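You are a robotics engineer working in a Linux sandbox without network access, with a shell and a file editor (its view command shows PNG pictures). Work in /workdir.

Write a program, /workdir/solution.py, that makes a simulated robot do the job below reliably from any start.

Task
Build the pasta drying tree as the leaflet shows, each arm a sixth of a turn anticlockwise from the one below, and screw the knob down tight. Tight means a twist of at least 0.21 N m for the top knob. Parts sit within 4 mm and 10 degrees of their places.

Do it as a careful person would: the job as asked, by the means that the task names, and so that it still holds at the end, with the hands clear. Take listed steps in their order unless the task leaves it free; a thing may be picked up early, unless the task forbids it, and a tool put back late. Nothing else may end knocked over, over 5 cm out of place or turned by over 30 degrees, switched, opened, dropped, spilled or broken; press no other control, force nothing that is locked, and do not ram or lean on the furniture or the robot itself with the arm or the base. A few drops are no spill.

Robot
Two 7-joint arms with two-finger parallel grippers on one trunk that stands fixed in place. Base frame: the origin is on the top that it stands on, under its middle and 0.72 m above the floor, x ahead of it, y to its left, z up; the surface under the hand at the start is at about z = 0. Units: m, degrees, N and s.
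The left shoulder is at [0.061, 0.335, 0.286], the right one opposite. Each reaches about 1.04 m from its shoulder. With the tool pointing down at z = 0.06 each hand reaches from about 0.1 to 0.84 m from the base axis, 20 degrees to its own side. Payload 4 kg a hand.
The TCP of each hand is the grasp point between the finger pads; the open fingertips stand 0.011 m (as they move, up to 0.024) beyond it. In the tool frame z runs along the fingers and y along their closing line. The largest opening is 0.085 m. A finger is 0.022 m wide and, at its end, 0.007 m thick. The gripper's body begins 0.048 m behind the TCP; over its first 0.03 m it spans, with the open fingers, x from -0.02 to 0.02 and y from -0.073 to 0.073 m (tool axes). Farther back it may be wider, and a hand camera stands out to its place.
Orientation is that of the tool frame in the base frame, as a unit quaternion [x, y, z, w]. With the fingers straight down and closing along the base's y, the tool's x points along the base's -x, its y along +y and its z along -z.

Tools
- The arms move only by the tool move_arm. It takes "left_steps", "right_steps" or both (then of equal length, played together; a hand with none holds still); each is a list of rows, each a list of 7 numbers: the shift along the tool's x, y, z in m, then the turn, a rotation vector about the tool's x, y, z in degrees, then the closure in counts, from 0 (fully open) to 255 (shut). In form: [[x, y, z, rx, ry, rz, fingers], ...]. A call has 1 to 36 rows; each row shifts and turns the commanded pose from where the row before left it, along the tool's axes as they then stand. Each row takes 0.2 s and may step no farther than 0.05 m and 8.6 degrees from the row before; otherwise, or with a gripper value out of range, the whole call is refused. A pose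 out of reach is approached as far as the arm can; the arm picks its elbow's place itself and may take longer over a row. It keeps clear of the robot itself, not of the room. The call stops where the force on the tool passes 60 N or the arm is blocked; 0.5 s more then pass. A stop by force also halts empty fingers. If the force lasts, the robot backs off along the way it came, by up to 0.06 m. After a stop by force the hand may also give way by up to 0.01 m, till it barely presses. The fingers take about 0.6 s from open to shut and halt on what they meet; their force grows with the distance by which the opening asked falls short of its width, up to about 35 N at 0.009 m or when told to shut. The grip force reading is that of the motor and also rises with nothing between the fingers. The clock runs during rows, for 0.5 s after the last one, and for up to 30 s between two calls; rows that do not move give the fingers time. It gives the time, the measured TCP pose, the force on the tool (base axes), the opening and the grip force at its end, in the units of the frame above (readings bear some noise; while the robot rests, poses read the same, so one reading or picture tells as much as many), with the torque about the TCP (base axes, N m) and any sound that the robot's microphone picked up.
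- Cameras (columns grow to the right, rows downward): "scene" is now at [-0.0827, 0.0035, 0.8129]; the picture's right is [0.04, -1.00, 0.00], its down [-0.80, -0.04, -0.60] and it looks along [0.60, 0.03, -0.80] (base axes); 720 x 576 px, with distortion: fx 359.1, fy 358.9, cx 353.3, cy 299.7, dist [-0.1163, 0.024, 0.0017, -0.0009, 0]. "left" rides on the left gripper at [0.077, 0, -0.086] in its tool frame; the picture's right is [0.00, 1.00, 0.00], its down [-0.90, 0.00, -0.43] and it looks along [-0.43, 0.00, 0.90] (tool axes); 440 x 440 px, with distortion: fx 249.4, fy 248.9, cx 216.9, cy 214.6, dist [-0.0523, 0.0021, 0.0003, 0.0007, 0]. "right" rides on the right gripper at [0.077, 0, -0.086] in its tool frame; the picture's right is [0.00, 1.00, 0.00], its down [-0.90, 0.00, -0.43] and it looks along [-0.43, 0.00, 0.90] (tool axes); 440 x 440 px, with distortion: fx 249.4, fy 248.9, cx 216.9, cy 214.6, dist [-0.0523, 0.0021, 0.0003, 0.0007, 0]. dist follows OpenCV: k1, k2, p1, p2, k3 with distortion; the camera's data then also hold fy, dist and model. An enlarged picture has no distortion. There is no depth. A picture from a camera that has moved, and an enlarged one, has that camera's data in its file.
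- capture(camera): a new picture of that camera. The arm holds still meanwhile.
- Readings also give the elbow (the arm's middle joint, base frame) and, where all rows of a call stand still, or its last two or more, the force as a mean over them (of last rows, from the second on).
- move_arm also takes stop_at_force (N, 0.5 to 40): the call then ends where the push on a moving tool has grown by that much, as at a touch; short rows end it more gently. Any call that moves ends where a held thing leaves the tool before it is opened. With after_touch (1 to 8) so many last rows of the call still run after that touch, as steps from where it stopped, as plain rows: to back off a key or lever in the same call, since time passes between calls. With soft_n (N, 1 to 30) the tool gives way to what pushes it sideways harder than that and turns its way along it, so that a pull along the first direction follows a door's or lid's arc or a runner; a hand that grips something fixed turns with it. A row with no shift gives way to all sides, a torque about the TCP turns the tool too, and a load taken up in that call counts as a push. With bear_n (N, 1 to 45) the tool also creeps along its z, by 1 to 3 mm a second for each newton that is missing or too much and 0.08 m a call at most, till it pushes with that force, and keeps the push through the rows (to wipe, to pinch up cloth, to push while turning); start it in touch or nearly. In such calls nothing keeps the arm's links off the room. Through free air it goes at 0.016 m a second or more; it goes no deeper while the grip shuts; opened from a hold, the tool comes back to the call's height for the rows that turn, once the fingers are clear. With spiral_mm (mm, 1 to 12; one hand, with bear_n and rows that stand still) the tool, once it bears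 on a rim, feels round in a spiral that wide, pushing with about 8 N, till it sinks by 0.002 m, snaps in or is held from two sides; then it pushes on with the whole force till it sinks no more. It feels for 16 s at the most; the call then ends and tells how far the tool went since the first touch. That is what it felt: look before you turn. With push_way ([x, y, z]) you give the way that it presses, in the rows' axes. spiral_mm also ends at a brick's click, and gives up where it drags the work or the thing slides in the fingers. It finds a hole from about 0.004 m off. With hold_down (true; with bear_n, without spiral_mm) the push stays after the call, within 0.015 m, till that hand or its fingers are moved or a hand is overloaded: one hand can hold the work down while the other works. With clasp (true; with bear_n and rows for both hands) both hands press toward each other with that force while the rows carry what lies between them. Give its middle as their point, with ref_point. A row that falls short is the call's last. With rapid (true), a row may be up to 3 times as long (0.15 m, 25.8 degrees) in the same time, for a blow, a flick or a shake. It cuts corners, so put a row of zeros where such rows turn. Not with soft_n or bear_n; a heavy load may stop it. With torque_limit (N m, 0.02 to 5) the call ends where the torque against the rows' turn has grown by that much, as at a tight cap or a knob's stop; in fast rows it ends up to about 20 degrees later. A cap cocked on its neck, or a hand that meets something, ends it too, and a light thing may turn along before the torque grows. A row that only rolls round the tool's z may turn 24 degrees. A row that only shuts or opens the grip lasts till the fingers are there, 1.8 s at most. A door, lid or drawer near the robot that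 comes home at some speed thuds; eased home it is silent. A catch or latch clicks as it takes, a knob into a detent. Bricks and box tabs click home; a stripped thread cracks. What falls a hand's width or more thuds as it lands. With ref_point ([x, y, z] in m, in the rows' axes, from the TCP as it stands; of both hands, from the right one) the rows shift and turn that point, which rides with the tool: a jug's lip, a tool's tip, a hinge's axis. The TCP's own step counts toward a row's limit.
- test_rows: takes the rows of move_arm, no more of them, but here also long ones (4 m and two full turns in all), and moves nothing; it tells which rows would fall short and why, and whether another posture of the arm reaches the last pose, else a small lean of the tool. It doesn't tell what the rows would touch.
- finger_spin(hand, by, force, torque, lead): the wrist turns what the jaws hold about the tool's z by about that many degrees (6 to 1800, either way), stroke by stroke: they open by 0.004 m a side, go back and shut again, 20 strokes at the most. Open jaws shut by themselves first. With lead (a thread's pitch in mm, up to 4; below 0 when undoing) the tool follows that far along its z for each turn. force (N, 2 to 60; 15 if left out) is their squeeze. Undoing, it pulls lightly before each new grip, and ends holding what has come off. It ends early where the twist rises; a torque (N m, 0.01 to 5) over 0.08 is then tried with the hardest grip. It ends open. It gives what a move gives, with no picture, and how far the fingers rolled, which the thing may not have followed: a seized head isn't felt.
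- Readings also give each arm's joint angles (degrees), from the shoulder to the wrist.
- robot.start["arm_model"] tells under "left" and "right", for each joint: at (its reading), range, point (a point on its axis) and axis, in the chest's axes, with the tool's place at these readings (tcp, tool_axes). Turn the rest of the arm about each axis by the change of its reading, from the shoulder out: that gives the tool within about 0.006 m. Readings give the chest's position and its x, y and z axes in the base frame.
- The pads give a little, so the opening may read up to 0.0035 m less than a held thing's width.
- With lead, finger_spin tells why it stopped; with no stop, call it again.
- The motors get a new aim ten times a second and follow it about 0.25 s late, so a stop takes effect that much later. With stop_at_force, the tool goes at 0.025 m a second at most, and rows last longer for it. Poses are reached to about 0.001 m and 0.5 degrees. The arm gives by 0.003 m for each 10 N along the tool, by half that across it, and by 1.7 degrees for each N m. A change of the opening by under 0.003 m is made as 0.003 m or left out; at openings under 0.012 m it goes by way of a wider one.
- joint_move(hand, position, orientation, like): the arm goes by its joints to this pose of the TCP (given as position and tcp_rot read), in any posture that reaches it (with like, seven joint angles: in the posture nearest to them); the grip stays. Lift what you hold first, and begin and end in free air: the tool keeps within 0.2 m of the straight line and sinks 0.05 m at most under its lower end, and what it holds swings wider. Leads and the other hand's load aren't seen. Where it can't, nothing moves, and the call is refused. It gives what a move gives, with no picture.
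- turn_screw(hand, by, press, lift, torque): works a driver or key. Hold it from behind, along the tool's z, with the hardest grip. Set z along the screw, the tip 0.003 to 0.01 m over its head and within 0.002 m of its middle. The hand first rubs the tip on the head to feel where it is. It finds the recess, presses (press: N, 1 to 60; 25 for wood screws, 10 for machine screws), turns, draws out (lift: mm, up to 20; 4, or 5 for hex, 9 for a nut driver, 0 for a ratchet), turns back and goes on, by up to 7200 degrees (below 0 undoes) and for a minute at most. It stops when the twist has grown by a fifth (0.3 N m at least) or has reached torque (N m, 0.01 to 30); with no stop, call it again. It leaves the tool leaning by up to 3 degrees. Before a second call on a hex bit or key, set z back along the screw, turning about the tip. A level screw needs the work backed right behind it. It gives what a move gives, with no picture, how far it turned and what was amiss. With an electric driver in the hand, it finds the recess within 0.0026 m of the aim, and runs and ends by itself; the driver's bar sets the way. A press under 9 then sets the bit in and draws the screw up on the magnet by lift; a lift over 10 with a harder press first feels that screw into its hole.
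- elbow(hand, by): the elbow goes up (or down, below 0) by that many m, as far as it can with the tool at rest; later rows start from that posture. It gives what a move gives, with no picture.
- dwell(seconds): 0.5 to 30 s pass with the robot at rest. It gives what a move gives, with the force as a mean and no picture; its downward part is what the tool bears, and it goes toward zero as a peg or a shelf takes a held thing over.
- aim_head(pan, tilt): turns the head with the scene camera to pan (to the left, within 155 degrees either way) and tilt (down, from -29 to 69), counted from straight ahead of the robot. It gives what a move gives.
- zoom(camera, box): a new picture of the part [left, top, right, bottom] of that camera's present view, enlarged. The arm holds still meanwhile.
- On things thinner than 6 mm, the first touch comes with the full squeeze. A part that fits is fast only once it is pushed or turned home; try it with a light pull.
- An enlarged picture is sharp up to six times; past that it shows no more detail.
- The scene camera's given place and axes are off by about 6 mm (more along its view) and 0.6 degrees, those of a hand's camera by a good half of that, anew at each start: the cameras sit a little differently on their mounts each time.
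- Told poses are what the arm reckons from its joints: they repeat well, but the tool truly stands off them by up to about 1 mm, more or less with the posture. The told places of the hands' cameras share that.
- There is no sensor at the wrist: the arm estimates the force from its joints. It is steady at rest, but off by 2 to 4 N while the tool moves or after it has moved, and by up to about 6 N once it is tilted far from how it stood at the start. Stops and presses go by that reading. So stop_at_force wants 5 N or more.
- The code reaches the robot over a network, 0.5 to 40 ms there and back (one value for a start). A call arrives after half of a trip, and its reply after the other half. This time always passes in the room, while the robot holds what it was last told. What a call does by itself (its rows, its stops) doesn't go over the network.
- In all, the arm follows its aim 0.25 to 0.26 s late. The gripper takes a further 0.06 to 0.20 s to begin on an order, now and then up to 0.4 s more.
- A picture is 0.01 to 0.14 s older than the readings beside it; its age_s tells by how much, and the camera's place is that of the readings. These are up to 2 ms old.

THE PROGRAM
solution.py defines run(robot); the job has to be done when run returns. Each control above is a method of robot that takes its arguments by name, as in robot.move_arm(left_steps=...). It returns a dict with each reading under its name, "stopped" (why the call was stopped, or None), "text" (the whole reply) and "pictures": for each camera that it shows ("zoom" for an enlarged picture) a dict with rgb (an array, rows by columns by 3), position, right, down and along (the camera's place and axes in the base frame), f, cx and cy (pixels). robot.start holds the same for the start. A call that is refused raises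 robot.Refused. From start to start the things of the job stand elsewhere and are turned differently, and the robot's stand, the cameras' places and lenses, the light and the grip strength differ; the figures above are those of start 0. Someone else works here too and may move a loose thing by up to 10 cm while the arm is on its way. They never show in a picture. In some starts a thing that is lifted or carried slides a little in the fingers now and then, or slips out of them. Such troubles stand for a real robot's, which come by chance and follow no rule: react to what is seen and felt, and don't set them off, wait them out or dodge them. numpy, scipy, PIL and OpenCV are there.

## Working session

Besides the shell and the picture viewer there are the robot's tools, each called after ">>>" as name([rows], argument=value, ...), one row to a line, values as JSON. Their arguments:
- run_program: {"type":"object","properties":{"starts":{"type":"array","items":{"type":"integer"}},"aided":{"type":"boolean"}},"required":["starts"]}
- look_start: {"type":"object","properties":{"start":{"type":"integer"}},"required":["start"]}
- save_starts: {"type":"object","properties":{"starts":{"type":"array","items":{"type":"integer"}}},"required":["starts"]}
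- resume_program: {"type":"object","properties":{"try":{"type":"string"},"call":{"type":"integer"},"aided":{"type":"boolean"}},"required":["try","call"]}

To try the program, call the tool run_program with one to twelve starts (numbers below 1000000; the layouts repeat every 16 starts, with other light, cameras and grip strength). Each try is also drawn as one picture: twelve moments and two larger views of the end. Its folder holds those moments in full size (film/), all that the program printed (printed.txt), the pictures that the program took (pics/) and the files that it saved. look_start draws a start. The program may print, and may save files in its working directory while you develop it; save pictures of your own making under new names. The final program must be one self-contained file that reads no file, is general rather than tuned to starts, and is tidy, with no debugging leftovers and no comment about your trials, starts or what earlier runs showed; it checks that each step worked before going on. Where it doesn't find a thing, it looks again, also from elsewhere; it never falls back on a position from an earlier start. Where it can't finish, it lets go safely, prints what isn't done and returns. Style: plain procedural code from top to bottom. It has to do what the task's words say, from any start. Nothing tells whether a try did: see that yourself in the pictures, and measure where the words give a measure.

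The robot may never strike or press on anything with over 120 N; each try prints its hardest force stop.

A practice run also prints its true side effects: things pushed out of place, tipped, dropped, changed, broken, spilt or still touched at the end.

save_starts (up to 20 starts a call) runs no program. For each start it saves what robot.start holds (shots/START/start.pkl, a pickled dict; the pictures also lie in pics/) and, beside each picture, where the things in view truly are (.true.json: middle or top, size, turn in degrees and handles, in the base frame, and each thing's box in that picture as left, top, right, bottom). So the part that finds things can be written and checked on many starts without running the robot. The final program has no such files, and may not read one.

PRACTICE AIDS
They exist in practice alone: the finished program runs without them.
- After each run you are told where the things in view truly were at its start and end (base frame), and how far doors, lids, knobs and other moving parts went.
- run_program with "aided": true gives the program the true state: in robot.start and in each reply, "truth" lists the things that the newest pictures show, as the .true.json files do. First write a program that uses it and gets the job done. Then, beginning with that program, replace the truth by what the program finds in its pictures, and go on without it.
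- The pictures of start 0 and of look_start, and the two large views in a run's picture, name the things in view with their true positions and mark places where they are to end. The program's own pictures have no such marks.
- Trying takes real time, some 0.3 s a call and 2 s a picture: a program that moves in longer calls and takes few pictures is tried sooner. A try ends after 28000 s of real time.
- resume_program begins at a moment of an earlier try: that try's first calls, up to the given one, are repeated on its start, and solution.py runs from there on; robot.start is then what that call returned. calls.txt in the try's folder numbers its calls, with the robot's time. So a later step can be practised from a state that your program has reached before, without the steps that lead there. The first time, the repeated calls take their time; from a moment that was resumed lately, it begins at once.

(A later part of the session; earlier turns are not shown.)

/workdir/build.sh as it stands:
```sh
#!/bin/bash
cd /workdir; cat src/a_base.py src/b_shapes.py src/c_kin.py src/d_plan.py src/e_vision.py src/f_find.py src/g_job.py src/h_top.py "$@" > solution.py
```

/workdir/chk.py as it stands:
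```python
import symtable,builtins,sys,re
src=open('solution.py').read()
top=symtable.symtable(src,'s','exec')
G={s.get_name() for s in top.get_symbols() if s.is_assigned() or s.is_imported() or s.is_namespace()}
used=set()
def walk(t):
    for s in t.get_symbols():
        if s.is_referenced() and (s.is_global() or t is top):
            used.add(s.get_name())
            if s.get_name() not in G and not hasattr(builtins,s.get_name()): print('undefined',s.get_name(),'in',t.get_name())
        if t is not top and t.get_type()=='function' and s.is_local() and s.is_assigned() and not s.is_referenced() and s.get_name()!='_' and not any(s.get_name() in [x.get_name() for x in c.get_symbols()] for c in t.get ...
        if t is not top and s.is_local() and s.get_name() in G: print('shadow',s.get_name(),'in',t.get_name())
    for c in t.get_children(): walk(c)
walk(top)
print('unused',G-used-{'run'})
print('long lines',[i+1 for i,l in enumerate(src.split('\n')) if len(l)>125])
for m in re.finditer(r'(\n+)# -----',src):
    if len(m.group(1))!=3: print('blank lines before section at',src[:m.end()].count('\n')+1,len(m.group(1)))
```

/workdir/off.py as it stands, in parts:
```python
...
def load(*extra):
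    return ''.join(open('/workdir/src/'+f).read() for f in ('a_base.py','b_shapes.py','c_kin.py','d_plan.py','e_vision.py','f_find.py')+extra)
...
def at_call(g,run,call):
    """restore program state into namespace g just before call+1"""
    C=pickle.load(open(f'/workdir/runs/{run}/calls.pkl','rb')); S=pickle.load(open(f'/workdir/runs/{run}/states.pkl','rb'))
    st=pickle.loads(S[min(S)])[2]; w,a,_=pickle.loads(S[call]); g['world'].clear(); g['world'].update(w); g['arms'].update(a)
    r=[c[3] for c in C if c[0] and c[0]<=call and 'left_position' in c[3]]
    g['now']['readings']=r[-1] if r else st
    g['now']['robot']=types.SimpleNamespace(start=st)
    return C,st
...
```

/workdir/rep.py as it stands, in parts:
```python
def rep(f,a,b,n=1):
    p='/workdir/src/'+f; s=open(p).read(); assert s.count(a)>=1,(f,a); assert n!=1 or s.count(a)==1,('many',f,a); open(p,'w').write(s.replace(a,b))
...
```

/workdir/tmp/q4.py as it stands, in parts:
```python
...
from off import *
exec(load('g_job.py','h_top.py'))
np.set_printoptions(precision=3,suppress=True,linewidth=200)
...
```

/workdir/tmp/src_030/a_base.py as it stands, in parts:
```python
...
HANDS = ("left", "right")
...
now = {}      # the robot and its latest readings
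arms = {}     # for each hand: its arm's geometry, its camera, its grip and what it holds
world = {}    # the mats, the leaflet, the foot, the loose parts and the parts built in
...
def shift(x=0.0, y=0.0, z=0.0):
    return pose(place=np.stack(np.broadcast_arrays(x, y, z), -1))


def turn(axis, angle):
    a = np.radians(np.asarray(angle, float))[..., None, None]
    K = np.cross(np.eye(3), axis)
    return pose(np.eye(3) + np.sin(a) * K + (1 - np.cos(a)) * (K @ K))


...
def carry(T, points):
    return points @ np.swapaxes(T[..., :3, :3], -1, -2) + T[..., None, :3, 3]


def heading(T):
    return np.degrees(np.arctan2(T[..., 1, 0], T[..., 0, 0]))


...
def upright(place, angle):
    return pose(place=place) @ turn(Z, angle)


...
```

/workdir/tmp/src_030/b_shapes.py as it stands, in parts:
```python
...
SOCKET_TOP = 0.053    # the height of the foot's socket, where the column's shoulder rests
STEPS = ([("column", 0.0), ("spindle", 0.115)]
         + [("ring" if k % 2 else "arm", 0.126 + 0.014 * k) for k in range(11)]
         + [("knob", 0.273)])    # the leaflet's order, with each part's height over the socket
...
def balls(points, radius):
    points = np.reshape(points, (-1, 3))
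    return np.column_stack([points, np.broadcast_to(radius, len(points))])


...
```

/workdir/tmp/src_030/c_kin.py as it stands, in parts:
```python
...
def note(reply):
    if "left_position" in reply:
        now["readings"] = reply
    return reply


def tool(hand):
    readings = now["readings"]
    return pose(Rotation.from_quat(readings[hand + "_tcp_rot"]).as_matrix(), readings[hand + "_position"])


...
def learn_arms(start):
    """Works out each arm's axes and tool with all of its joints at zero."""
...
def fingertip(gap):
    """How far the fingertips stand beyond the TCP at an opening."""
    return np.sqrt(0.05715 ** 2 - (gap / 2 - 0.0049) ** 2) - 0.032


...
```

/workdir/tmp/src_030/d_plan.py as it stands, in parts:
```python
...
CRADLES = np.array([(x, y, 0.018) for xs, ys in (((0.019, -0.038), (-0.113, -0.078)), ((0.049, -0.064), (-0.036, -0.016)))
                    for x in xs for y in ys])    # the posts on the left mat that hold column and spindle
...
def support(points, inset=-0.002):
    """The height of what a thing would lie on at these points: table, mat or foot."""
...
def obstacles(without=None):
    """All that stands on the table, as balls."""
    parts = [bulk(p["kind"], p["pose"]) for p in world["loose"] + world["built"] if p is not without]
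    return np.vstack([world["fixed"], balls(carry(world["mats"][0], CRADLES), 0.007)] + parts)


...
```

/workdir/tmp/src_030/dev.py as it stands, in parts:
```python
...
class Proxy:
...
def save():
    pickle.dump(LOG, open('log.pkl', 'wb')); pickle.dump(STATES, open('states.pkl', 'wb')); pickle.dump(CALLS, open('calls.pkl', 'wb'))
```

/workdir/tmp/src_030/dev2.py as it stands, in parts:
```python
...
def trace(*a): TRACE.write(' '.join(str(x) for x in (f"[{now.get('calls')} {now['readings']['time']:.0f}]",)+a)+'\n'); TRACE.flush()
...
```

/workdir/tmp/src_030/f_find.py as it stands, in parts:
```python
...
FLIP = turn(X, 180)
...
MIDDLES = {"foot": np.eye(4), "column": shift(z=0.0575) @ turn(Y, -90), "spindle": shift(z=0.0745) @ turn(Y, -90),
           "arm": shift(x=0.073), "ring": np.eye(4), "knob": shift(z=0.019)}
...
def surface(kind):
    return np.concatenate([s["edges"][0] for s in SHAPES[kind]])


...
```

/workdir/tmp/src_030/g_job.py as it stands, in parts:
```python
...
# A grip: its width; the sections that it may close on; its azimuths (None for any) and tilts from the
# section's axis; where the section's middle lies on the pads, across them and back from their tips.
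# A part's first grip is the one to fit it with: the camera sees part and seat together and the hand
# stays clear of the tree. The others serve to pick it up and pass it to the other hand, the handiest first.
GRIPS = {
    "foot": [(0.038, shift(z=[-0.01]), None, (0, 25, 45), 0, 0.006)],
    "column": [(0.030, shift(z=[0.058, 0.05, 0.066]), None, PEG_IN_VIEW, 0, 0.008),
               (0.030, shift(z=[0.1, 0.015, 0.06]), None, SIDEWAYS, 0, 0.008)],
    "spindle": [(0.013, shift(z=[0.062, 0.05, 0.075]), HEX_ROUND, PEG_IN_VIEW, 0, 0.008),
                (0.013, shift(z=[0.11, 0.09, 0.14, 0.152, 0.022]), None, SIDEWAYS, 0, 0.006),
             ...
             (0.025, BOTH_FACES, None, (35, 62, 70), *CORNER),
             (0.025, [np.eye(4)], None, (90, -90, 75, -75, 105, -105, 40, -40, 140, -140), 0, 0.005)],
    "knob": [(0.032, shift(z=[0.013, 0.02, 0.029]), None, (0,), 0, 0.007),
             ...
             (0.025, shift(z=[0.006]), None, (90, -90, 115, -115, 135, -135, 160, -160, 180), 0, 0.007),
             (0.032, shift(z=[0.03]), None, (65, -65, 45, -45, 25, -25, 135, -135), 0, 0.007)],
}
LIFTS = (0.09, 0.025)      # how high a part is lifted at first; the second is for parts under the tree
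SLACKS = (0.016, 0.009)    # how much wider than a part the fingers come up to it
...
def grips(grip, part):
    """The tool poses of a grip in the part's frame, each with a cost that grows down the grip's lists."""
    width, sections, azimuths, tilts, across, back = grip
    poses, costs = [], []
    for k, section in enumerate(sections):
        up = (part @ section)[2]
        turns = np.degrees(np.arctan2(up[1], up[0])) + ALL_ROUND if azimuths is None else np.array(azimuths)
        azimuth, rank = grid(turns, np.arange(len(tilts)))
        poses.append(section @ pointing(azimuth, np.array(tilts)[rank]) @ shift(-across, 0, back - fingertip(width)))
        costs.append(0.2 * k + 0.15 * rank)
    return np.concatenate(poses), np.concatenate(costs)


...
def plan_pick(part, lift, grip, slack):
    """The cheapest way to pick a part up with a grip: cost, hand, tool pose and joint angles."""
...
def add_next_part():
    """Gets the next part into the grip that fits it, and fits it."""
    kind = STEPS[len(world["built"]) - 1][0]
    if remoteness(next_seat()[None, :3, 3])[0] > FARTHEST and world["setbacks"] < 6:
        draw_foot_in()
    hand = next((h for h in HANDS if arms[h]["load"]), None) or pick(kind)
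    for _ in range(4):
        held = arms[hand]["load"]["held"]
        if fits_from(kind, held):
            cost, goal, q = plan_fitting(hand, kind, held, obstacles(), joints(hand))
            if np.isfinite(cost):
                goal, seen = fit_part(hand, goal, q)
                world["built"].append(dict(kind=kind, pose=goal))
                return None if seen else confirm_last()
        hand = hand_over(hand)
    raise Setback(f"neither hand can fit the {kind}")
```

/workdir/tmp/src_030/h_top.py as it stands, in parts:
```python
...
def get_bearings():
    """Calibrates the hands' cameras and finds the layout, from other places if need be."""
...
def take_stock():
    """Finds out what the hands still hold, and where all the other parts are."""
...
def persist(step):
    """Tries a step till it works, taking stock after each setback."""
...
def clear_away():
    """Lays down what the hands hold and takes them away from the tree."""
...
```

View /workdir/tmp/a.png

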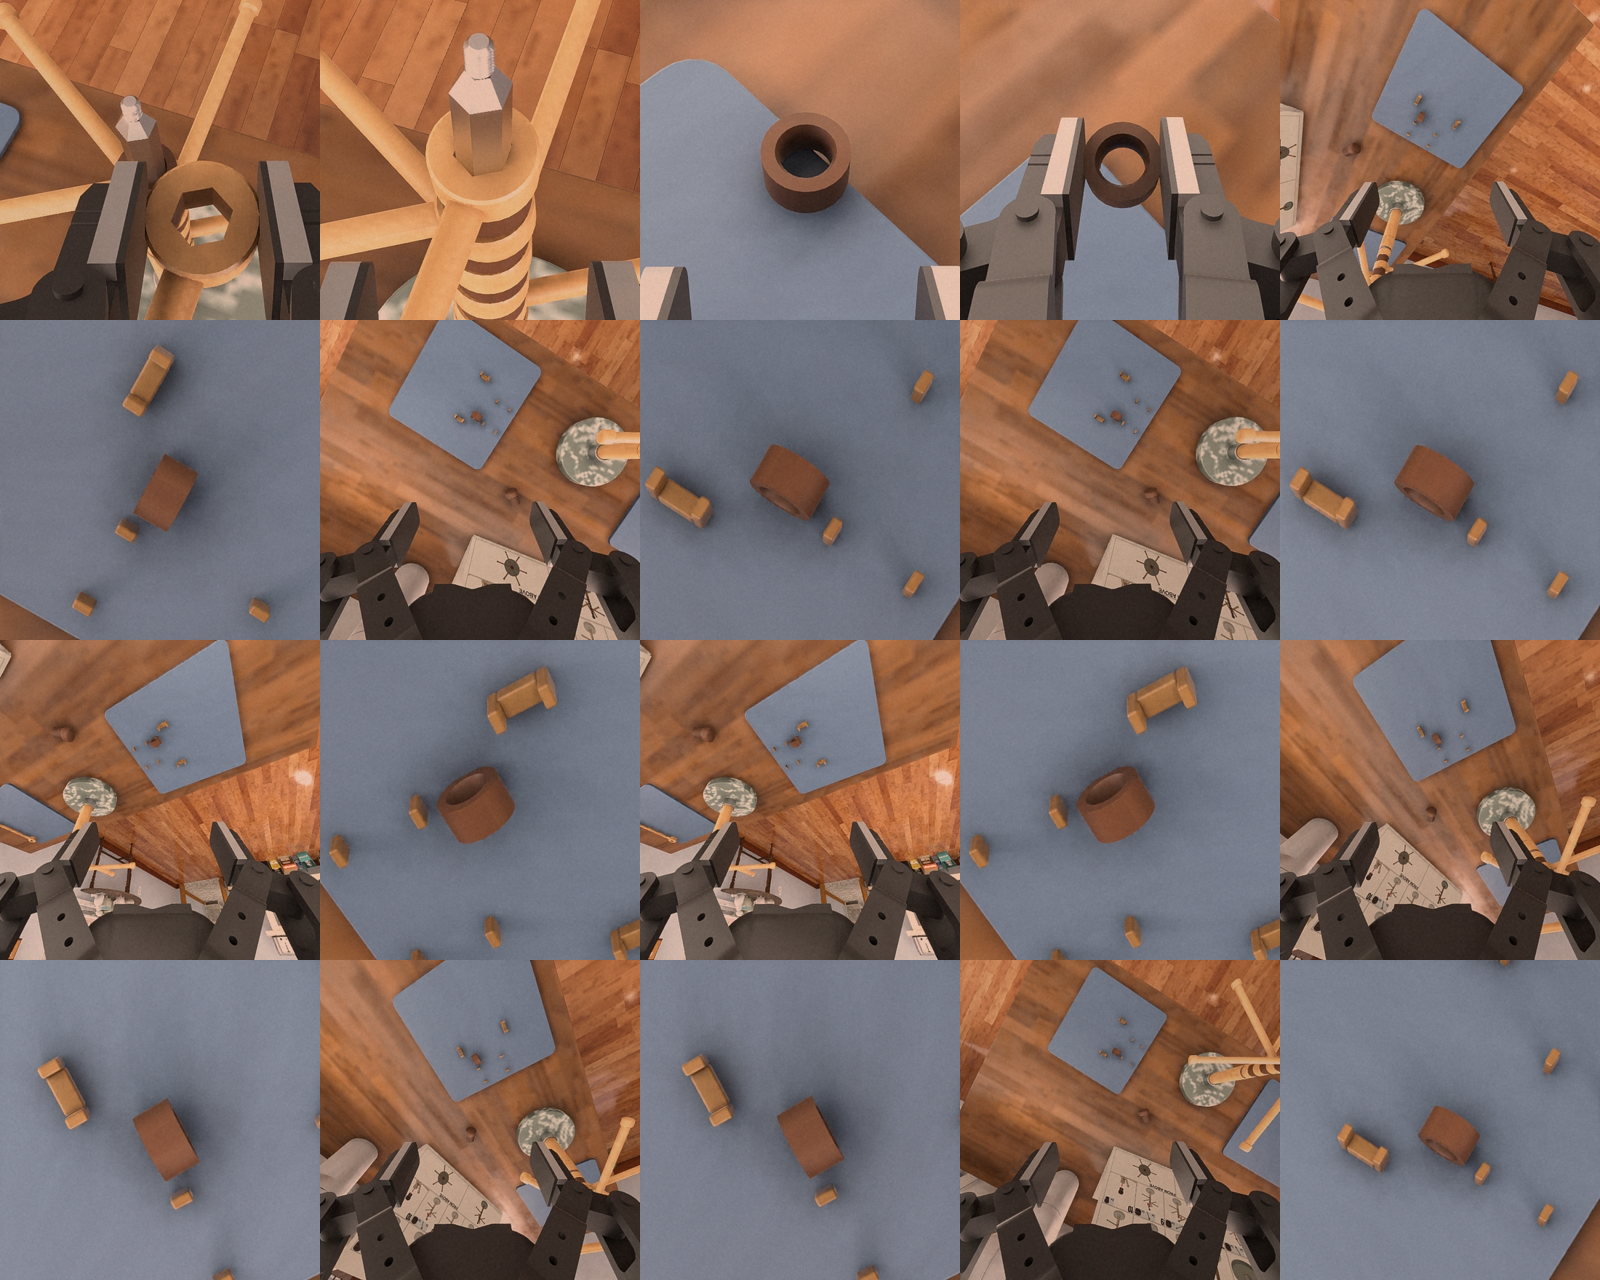

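```bash
cd /workdir && ls runs/029_start124 runs/029_start108; grep -n "===" runs/029_start124/trace.txt; cat > tmp/mc.py <<'E'
# Monte Carlo: parts that came to rest against something; can they be picked?
import sys,time,pickle; sys.path.insert(0,'/workdir')
from off import *
exec(load('g_job.py','h_top.py'))
np.set_printoptions(precision=3,suppress=True,linewidth=200)
run_,call,mode,N=sys.argv[1],int(sys.argv[2]),sys.argv[3],int(sys.argv[4])
at_call(globals(),run_,call); world['setbacks']=0
for h in HANDS: arms[h]['load']=None
rng=np.random.default_rng(1)
kind=mode.split('_')[0]
base={'ring_edge':shift(z=0.0125)@turn(X,90),'ring_flat':shift(z=0.007),'knob_side':shift(z=0.0143)@turn(X,82)@inv(MIDDLES['knob']),'knob_up':np.eye(4),'knob_down':shift(z=0.038)@FLIP,
 'arm_flat':shift(z=0.007)@inv(MIDDLES['arm'])}[mode]
others=obstacles(); low=others[others[:,2]-others[:,3]<0.04]
posts=carry(world['mats'][0],CRADLES)
things=np.vstack([o for o in low if norm(posts-o[:3],axis=1).min()>1e-6]+[balls(posts,0.003)])
S=surface(kind)[::3]
n=0; res={}
while n<N:
    p=world['middle']+[rng.uniform(-.2,.15),rng.uniform(-.45,.45),0]; a=rng.uniform(0,360)
    z=support(p[None])[0]
    way=turn(Z,a)[:3,0]
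    a2=a if mode in('ring_edge','knob_side') else rng.uniform(0,360)
    ok=None
    for s in np.arange(0,.25,.001):
        T=upright(p*[1,1,0]+s*way+z*Z,a2)@base; P=carry(T,S)
        hit=(cdist(P,things[:,:3])<things[:,3]).any(); step=(support(P,0)>P[:,2]+0.002).any()
        if support(T[None,:3,3],0)[0]<z: break
        if hit or step: ok=(s>0.003) and (hit or rng.uniform()<0.15); break
        last=T
    if not ok: continue
    part=dict(kind=kind,pose=last,score=.9); world['loose'].append(part); t=time.time()
    choices=itertools.product([part],LIFTS,GRIPS[kind],SLACKS)
    plans=((c,plan_pick(*c)) for c in choices)
    c,pl=next(((c,p) for c,p in plans if p[0]<25),(None,None))
    world['loose'].pop(); n+=1
    near=things[(cdist(P,things[:,:3])-things[:,3]).min(0).argmin()]
    what='step' if not hit else 'post' if near[3]==0.003 else 'leaflet' if near[3]==0.028 else 'foot' if near[3]==0.0135 and norm(near[:2]-world['built'][0]['pose'][:2,3])<.08 else 'part' if near[3]<.03 else 'robot'
    g=None if not c else [x is c[2] for x in GRIPS[kind]].index(True)
    res.setdefault(what,[]).append(g)
    if g is None and len(sys.argv)>5: print(what,(last[:3,3]-world['middle']).round(3),round(a),round(time.time()-t,1))
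for k,v in res.items(): print(mode,k,len(v),'fail',sum(x is None for x in v),v)
E
C=$(grep "=== 6" runs/029_start124/trace.txt | sed 's/\[\([0-9]*\).*/\1/'); echo $C
(timeout 550 python3 tmp/mc.py 029_start124 $C ring_edge 40 > tmp/mc1.txt &  timeout 550 python3 tmp/mc.py 029_start124 $C knob_side 40 > tmp/mc2.txt; wait); cat tmp/mc1.txt tmp/mc2.txt
```

```text
runs/029_start108:
calls.pkl
calls.txt
film
film.png
log.pkl
pics
printed.txt
solution.py
states.pkl
trace.txt

runs/029_start124:
calls.pkl
calls.txt
film
film.png
log.pkl
pics
printed.txt
solution.py
states.pkl
trace.txt
31:[56 69] add_next_part === 1 column cpu 36
39:[77 94] add_next_part === 2 spindle cpu 38
47:[95 125] add_next_part === 3 arm cpu 39
55:[117 162] add_next_part === 4 ring cpu 41
67:[159 243] add_next_part === 5 arm cpu 46
75:[182 278] add_next_part === 6 ring cpu 51
86:[213 324] add_next_part === 7 arm cpu 54
94:[236 360] add_next_part === 8 ring cpu 57
102:[255 392] add_next_part === 9 arm cpu 59
110:[275 418] add_next_part === 10 ring cpu 61
121:[316 491] add_next_part === 11 arm cpu 66
129:[335 519] add_next_part === 12 ring cpu 68
137:[358 556] add_next_part === 13 arm cpu 70
147:[389 602] add_next_part === 14 knob cpu 75
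182
ring_edge robot 1 fail 1 [None]
ring_edge foot 9 fail 8 [None, None, None, None, None, None, None, None, 3]
ring_edge leaflet 11 fail 11 [None, None, None, None, None, None, None, None, None, None, None]
ring_edge part 14 fail 8 [None, 4, 4, None, None, None, 4, None, None, 3, None, None, 3, 4]
ring_edge post 3 fail 3 [None, None, None]
ring_edge step 2 fail 0 [1, 3]
knob_side foot 10 fail 3 [2, None, 1, None, 2, 3, 2, None, 2, 1]
knob_side robot 1 fail 1 [None]
knob_side leaflet 6 fail 4 [None, 3, None, None, 2, None]
knob_side part 16 fail 3 [None, 1, 1, 2, 1, 1, 1, 1, 1, 1, None, 1, 1, None, 1, 1]
knob_side post 4 fail 0 [1, 1, 1, 1]
knob_side step 3 fail 1 [None, 1, 1]
```

```bash
cd /workdir && python3 - <<'E'
from rep import *
f='g_job.py'
rep(f,'''# section's axis; where the section's middle lies on the pads, across them and back from their tips.
''','''# section's axis; where the section's middle lies on the pads, across them and back from their tips;
# and, for a grip on a part's end faces, a roll of the tool.
''')
rep(f,'''(90, -90, 75, -75, 105, -105, 40, -40, 140, -140), 0, 0.005)],''','''(90, -90, 75, -75, 105, -105, 40, -40, 140, -140), 0, 0.005),
             (0.014, [np.eye(4)], None, (90, -90), 0, -0.003, 90)],''')
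rep(f,'''(65, -65, 45, -45, 25, -25, 135, -135), 0, 0.007)],''','''(65, -65, 45, -45, 25, -25, 135, -135), 0, 0.007),
             (0.038, shift(z=[0.019]), None, (90, -90), 0, 0.003, 90)],''')
rep(f,'''    width, sections, azimuths, tilts, across, back = grip
    poses, costs = [], []
''','''    width, sections, azimuths, tilts, across, back, roll = (*grip, 0)[:7]
    poses, costs, onto_pads = [], [], turn(Z, roll) @ shift(-across, 0, back - fingertip(width))
''')
rep(f,'''np.array(tilts)[rank]) @ shift(-across, 0, back - fingertip(width)))''','''np.array(tilts)[rank]) @ onto_pads)''')
E
(timeout 550 python3 tmp/mc.py 029_start124 182 ring_edge 60 v > tmp/mc1.txt &  timeout 550 python3 tmp/mc.py 029_start124 182 knob_side 60 v > tmp/mc2.txt; wait); cat tmp/mc1.txt tmp/mc2.txt; python3 - <<'E'
import sys; sys.path.insert(0,'/workdir')
from off import *
exec(load('g_job.py','h_top.py'))
at_call(globals(),'029_start124',182)
print(world['middle'], world['leaflet'][:3,3]-world['middle'], heading(world['leaflet']), world['built'][0]['pose'][:3,3]-world['middle'],[ (p['kind'],round(heading(p['pose']))) for p in world['built']])
E
```

```text
robot [-0.407  0.175  0.012] 194 0.6
leaflet [-0.249  0.062  0.012] 246 1.0
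foot [-0.013  0.057  0.012] 331 0.1
foot [-0.016  0.056  0.012] 350 0.1
part [ 0.064 -0.042  0.038] 75 0.4
foot [-0.05  -0.037  0.012] 318 0.0
part [-0.13   0.068  0.012] 144 0.4
foot [-0.042 -0.061  0.012] 321 0.0
part [-0.131  0.065  0.012] 157 0.5
ring_edge robot 1 fail 1 [None]
ring_edge foot 11 fail 4 [5, None, 5, None, 5, 5, None, 5, 3, None, 5]
ring_edge leaflet 17 fail 1 [5, None, 5, 5, 5, 5, 5, 5, 5, 5, 5, 5, 5, 5, 5, 5, 5]
ring_edge part 24 fail 3 [5, 4, 4, 5, 5, 5, 4, None, 5, 3, 5, 5, 3, 4, 5, 5, 3, None, 5, 5, 1, 5, None, 5]
ring_edge post 5 fail 0 [5, 5, 5, 5, 5]
ring_edge step 2 fail 0 [1, 3]
robot [-0.395  0.159  0.012] 194 0.3
leaflet [-0.243  0.021  0.012] 165 1.1
part [ 0.068 -0.     0.037] 220 0.2
leaflet [-0.235 -0.036  0.012] 158 0.4
leaflet [-0.222 -0.115  0.012] 164 0.6
knob_side foot 13 fail 0 [2, 4, 1, 4, 2, 3, 2, 4, 2, 1, 1, 2, 1]
knob_side robot 1 fail 1 [None]
knob_side leaflet 12 fail 3 [None, 3, 4, 4, 2, 4, None, 4, 1, 4, None, 4]
knob_side part 24 fail 1 [4, 1, 1, 2, 1, 1, 1, 1, 1, 1, None, 1, 1, 4, 1, 1, 1, 1, 1, 1, 1, 1, 1, 1]
knob_side post 6 fail 0 [1, 1, 1, 1, 1, 1]
knob_side step 4 fail 0 [4, 1, 1, 1]
[0.536 0.128 0.   ] [-0.348 -0.088  0.   ] 9.0 [ 0.0421432  -0.02081835  0.053     ] [('foot', -1), ('column', -61), ('spindle', -61), ('arm', -61), ('ring', -61), ('arm', -1), ('ring', -166)]
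```

>>> save_starts(starts=[140])

```text
shots/140: start.pkl, pics/000_scene.true.json, pics/000_right.true.json, pics/000_left.true.json
```

```bash
cd /workdir && cat > src/dev7.py <<'E'
# ======== resume start 140 with a hand-made state; the knob is forced into its end grip
_plan_pick = plan_pick
def plan_pick(part, lift, grip, slack):
    if part['kind'] == 'knob' and grip is not GRIPS['knob'][4] and not world['setbacks']: return (np.inf,)
    return _plan_pick(part, lift, grip, slack)
def run(robot):
    try:
        start = pickle.load(open('/workdir/shots/140/start.pkl', 'rb'))
        p = Proxy(robot, 353); p.start = start; now['robot'] = p; note(robot.start); learn_arms(start)
        world.update(loose=[], built=[], misses=[], doubts=[], setbacks=0, tight=False)
        get_bearings()
        foot = upright((0.576, 0.109, SOCKET_TOP), -1)
        world['built'] = [dict(kind='foot', pose=foot)] + [dict(kind=k, pose=foot @ shift(z=z) @ turn(Z, 30 * i - 120 if k == 'arm' else 0)) for i, (k, z) in enumerate(STEPS[:11])]
        try:
            take_stock()
            while not world['tight']: persist(add_next_part if len(world['built']) <= len(STEPS) else screw_knob)
            persist(true_up)
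        except Setback as e: print('Not done', e)
        clear_away()
    except Exception: print(traceback.format_exc()[-900:])
    finally: save()
E
./build.sh src/dev.py src/dev2.py src/dev7.py; sed -n 345,356p runs/030_start140/calls.txt
```

```text
345 537.9 s move_arm
346 539.1 s move_arm
347 540.2 s move_arm
348 540.2 s zoom
349 542.9 s joint_move
350 544.2 s joint_move
351 544.9 s move_arm
352 546.3 s move_arm
353 548.9 s joint_move
354 548.9 s zoom
355 549.3 s zoom
356 551.4 s move_arm
```

>>> resume_program(try="runs/030_start140", call=353)

```text
start 140: the program ran to its end; ended at 952 s after 130 calls; force stops 0; side effects: none; picture: runs/032_start140/film.png
truly, at the start (base frame, m): pasta tree foot middle [0.576, 0.109, 0.027], turned -1.0 degrees; wooden column middle [0.545, 0.349, 0.023], turned 88.0 degrees; hex spindle middle [0.543, 0.418, 0.022], turned 88.0 degrees; drying arm middle [0.562, -0.298, 0.015], turned 180.0 degrees; spacer ring middle [0.681, 0.362, 0.015], turned -168.0 degrees; drying arm middle [0.528, -0.255, 0.015], turned 0.0 degrees; spacer ring middle [0.682, 0.496, 0.015], turned 173.0 degrees; drying arm middle [0.562, -0.212, 0.015], turned 180.0 degrees; spacer ring middle [0.468, 0.569, 0.015], turned 95.0 degrees; drying arm middle [0.529, -0.169, 0.015], turned 0.0 degrees; spacer ring middle [0.618, 0.545, 0.015], turned 180.0 degrees; drying arm middle [0.563, -0.126, 0.015], turned 180.0 degrees; spacer ring middle [0.428, 0.475, 0.015], turned 80.0 degrees; drying arm middle [0.529, -0.083, 0.015], turned 0.0 degrees; top knob middle [0.388, 0.218, 0.015], turned -77.0 degrees; spindle board middle [0.545, 0.443, 0.012], turned 88.0 degrees
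truly, at the end (base frame, m): pasta tree foot middle [0.576, 0.109, 0.027], turned -1.0 degrees; wooden column middle [0.576, 0.11, 0.098], turned 178.0 degrees; hex spindle middle [0.576, 0.11, 0.243], turned -176.0 degrees; drying arm middle [0.538, 0.047, 0.319], turned -121.0 degrees; spacer ring middle [0.575, 0.109, 0.193], turned -163.0 degrees; drying arm middle [0.503, 0.112, 0.291], turned 178.0 degrees; spacer ring middle [0.576, 0.11, 0.249], turned 146.0 degrees; drying arm middle [0.539, 0.173, 0.263], turned 120.0 degrees; spacer ring middle [0.576, 0.11, 0.305], turned -69.0 degrees; drying arm middle [0.609, 0.175, 0.235], turned 62.0 degrees; spacer ring middle [0.575, 0.11, 0.277], turned 131.0 degrees; drying arm middle [0.649, 0.114, 0.207], turned 3.0 degrees; spacer ring middle [0.576, 0.109, 0.221], turned -13.0 degrees; drying arm middle [0.616, 0.049, 0.179], turned -57.0 degrees; top knob middle [0.576, 0.11, 0.345], turned -175.0 degrees; arm board middle [0.546, -0.191, 0.004], turned 90.0 degrees
```

```bash
cd /workdir; ls runs | tail -4; cut -c1-200 runs/032_start140/trace.txt; cat runs/032_start140/printed.txt; head -c 300 solution.py; grep -c "development" solution.py
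```

```text
030_start141
030_start142
030_start143
032_start140
[366 555] hover left [0.54 0.44 0.  ]
[368 555] identify #10 0.29 arm [727.2 126.7   7. ] lean 0.0 head 88.9
[369 555] identify #11 0.00 None 
[370 555] identify #12 0.28 arm [728.9 288.7   7. ] lean 0.0 head -90.3
[371 555] identify #13 0.40 arm [729.8 755.4   7. ] lean 0.0 head -89.7
[372 555] identify #14 0.28 arm [730.3 659.9   7. ] lean 0.0 head -90.2
[373 555] identify #15 0.75 knob [376.  203.4  12.3] lean 81.0 head 146.4
[374 555] identify #16 0.60 ring [505.5 429.2  20.5] lean 90.1 head -0.0
[376 571] hover right [ 0.54 -0.2   0.  ]
[378 571] identify #18 0.74 arm [ 634.6 -298.8   15. ] lean 0.0 head 179.8
[378 571] survey done
[381 578] identify #19 0.73 ring [505.2 428.5  20.5] lean 90.0 head -0.1
[384 583] close_on left ring grip 5 gap 0.0139 toolz [-0.  0. -1.] F [0.0, 0.6, 1.2]
[388 593] refused joint_move it found no way there; nothing moved
[397 613] check_load #20 left 0.90 [-17.4  23.3  -0.3] lean 89.9 head -142.5
[400 617] close_on right ring grip 0 gap 0.0232 toolz [ 0.28  0.91 -0.3 ] F [0.8, -0.8, -0.1]
[403 619] check_load #21 right 0.74 [  7.5 -10.2 -18. ] lean 52.7 head 127.9
[403 619] hand_over done
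[409 634] check_load #22 right 0.61 [ 9.3  9.6 18.6] lean 125.5 head -133.0
[409 634] sight_seat #22 ring tip 0.62 moved [-0.6  0.   0. ] lean 0.0 head 0.0 aim 0.0
[412 638] lower right rest -0.7 gap 0.0232 F [0.5, 0.7, 5.9] 
[415 641] look_on_tree #23 ring 0.72 [ 0.6 -0.3  0.7] lean 3.2 head -0.5
[415 641] add_next_part === 12 ring cpu 22
[424 662] identify #24 0.78 arm [ 633.9 -298.8   15. ] lean 0.0 head 179.5
[429 667] close_on left arm grip 0 gap 0.0275 toolz [ 0.74 -0.28 -0.62] F [1.2, -0.1, -3.2]
[431 669] check_load #25 left 0.78 [12.1 -4.3 18.6] lean 128.0 head 160.5
[434 674] check_load #26 left 0.76 [12.1 -4.6 18.9] lean 128.2 head 160.6
[434 674] sight_seat #26 arm tip 0.59 moved [ 0.2 -0.4  0. ] lean 0.0 head -0.0 aim -0.4
[437 678] lower left rest -0.0 gap 0.0275 F [0.1, 1.2, 5.4] 
[440 681] look_on_tree #27 arm 0.64 [-0.2  0.   2. ] lean 1.1 head -1.3
[440 681] add_next_part === 13 arm cpu 25
[447 698] identify #28 0.47 knob [377.2 202.4  12.3] lean 81.4 head 143.9
[450 703] close_on right knob grip 4 gap 0.0380 toolz [ 0.3  -0.04 -0.95] F [0.3, -1.1, -1.0]
[457 718] check_load #29 right 0.73 [ 4.2 20.  19. ] lean 90.0 head 167.8
[460 722] close_on left knob grip 0 gap 0.0316 toolz [ 0.05 -0.43 -0.9 ] F [-1.2, 0.9, -1.4]
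[463 724] check_load #30 left 0.81 [ 0.2  0.2 45.7] lean 179.8 head -122.9
[463 724] hand_over done
[470 740] check_load #31 left 0.77 [-0.1 -0.1 46.8] lean 179.7 head -122.8
[470 740] sight_seat #31 knob tip 0.48 moved [-0.2  0.2  0. ] lean 0.0 head 0.0 aim 0.0
[472 743] lower left rest 4.3 gap 0.0316 F [1.7, 0.3, 1.2] stopped in row 5 (left hand): the force on the tool changed 
[472 743] add_next_part === 14 knob cpu 33
[473 808] spin_knob 1080 0.25 ['fingers rolled: 960.0', 'strokes: 6']
[474 867] spin_knob 1080 0.25 ['fingers rolled: 710.0', 'strokes: 5']
[475 867] STOP finger_spin the twist at the wrist rose to the torque asked for
[475 932] spin_knob 1080 0.25 ['fingers rolled: 585.0', 'strokes: 6', 'stopped: the twist at the wrist rose to the torque asked for']
[476 932] STOP finger_spin the twist at the wrist rose to the torque asked for
[476 945] spin_knob 90 0.31 ['fingers rolled: 25.0', 'strokes: 2', 'stopped: the twist at the wrist rose to the torque asked for']
[479 948] look_on_tree #32 knob 0.78 [ 0.5  0.1 -1. ] lean 0.3 head 0.3
[481 952] hover left [0.58 0.11 0.33]
[482 952] arm_offsets #33 [ 4.2  3.9  3.2  1.4 -1.1  0. ]
"""Builds the pasta drying tree: column, spindle, six arms with spacer rings between them, knob.

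Poses are 4 x 4 matrices in the base frame. Lengths are in m and angles in degrees, but for the
outlines of parts and hands, which are in mm. A part's z is its axis, upward in the finished tree;
its x p2
```

```bash
cd /workdir && ./build.sh && python3 chk.py | grep -v -e shadow -e 'unused local'; (timeout 270 python3 tmp/mc.py 029_start124 182 ring_flat 50 v > tmp/mc1.txt &  timeout 270 python3 tmp/mc.py 029_start124 182 arm_flat 50 v > tmp/mc2.txt; wait); cat tmp/mc1.txt tmp/mc2.txt; (timeout 270 python3 tmp/mc.py 029_start124 316 knob_down 40 v > tmp/mc1.txt &  timeout 270 python3 tmp/mc.py 029_start124 316 ring_edge 50 v > tmp/mc2.txt; wait); cat tmp/mc1.txt tmp/mc2.txt
```

```text
unused set()
long lines []
robot [-0.408  0.175  0.007] 194 0.7
foot [ 0.03  -0.113  0.007] 161 0.1
foot [ 0.129 -0.058  0.007] 106 0.1
part [ 0.063 -0.047  0.032] 75 1.1
ring_flat robot 1 fail 1 [None]
ring_flat foot 11 fail 2 [1, 1, None, 1, None, 1, 1, 1, 3, 3, 1]
ring_flat part 18 fail 1 [0, 0, 0, None, 0, 0, 0, 0, 0, 0, 3, 1, 0, 0, 0, 0, 3, 0]
ring_flat post 9 fail 0 [0, 0, 0, 0, 0, 0, 0, 0, 0]
ring_flat step 3 fail 0 [0, 0, 2]
ring_flat leaflet 8 fail 0 [0, 0, 0, 0, 2, 0, 0, 0]
part [0.053 0.012 0.032] 248 1.4
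leaflet [-0.22  -0.037  0.007] 261 1.3
arm_flat leaflet 11 fail 1 [1, 0, 1, 1, 4, 1, 1, None, 1, 1, 0]
arm_flat foot 6 fail 0 [1, 0, 0, 0, 0, 1]
arm_flat part 18 fail 1 [1, 1, 0, 0, 0, 1, 0, 0, 0, 0, 0, 1, 0, 1, 0, 1, 3, None]
arm_flat post 13 fail 0 [1, 1, 1, 0, 1, 0, 1, 0, 1, 0, 1, 0, 0]
arm_flat step 2 fail 0 [1, 1]
robot [-0.404  0.176  0.038] 194 0.7
knob_down robot 1 fail 1 [None]
knob_down foot 9 fail 0 [2, 2, 2, 2, 2, 2, 2, 2, 2]
knob_down part 12 fail 0 [2, 2, 2, 2, 2, 2, 2, 2, 2, 2, 2, 2]
knob_down post 9 fail 0 [2, 2, 2, 2, 2, 2, 2, 2, 2]
knob_down step 3 fail 0 [2, 2, 2]
knob_down leaflet 6 fail 0 [2, 2, 2, 2, 2, 2]
robot [-0.407  0.175  0.012] 194 0.2
leaflet [-0.249  0.062  0.012] 246 0.6
foot [-0.016  0.058  0.012] 331 0.1
foot [-0.019  0.056  0.012] 350 0.2
leaflet [-0.238  0.001  0.012] 134 0.6
leaflet [-0.245  0.044  0.012] 122 0.5
foot [0.025 0.071 0.012] 211 0.0
part [-0.118  0.111  0.012] 179 0.5
part [-0.13   0.068  0.012] 144 0.5
leaflet [-0.244  0.025  0.012] 118 0.6
ring_edge robot 1 fail 1 [None]
ring_edge foot 8 fail 3 [5, None, 5, None, 5, None, 5, 5]
ring_edge leaflet 15 fail 4 [5, None, 5, 5, None, None, 5, 5, 5, 5, 5, 5, 5, None, 5]
ring_edge part 19 fail 2 [5, 5, 5, 5, 4, 3, 5, 3, 4, None, 5, 3, None, 5, 5, 5, 5, 4, 5]
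ring_edge post 3 fail 0 [5, 5, 5]
ring_edge step 4 fail 0 [4, 5, 1, 4]
```

```bash
cd /workdir && grep -c "development\|pickle\|trace(" solution.py; cp solution.py tmp/solution_033.py; rm -rf tmp/src_033; cp -r src tmp/src_033; wc solution.py
```

```text
0
 1991 12465 94730 solution.py
```

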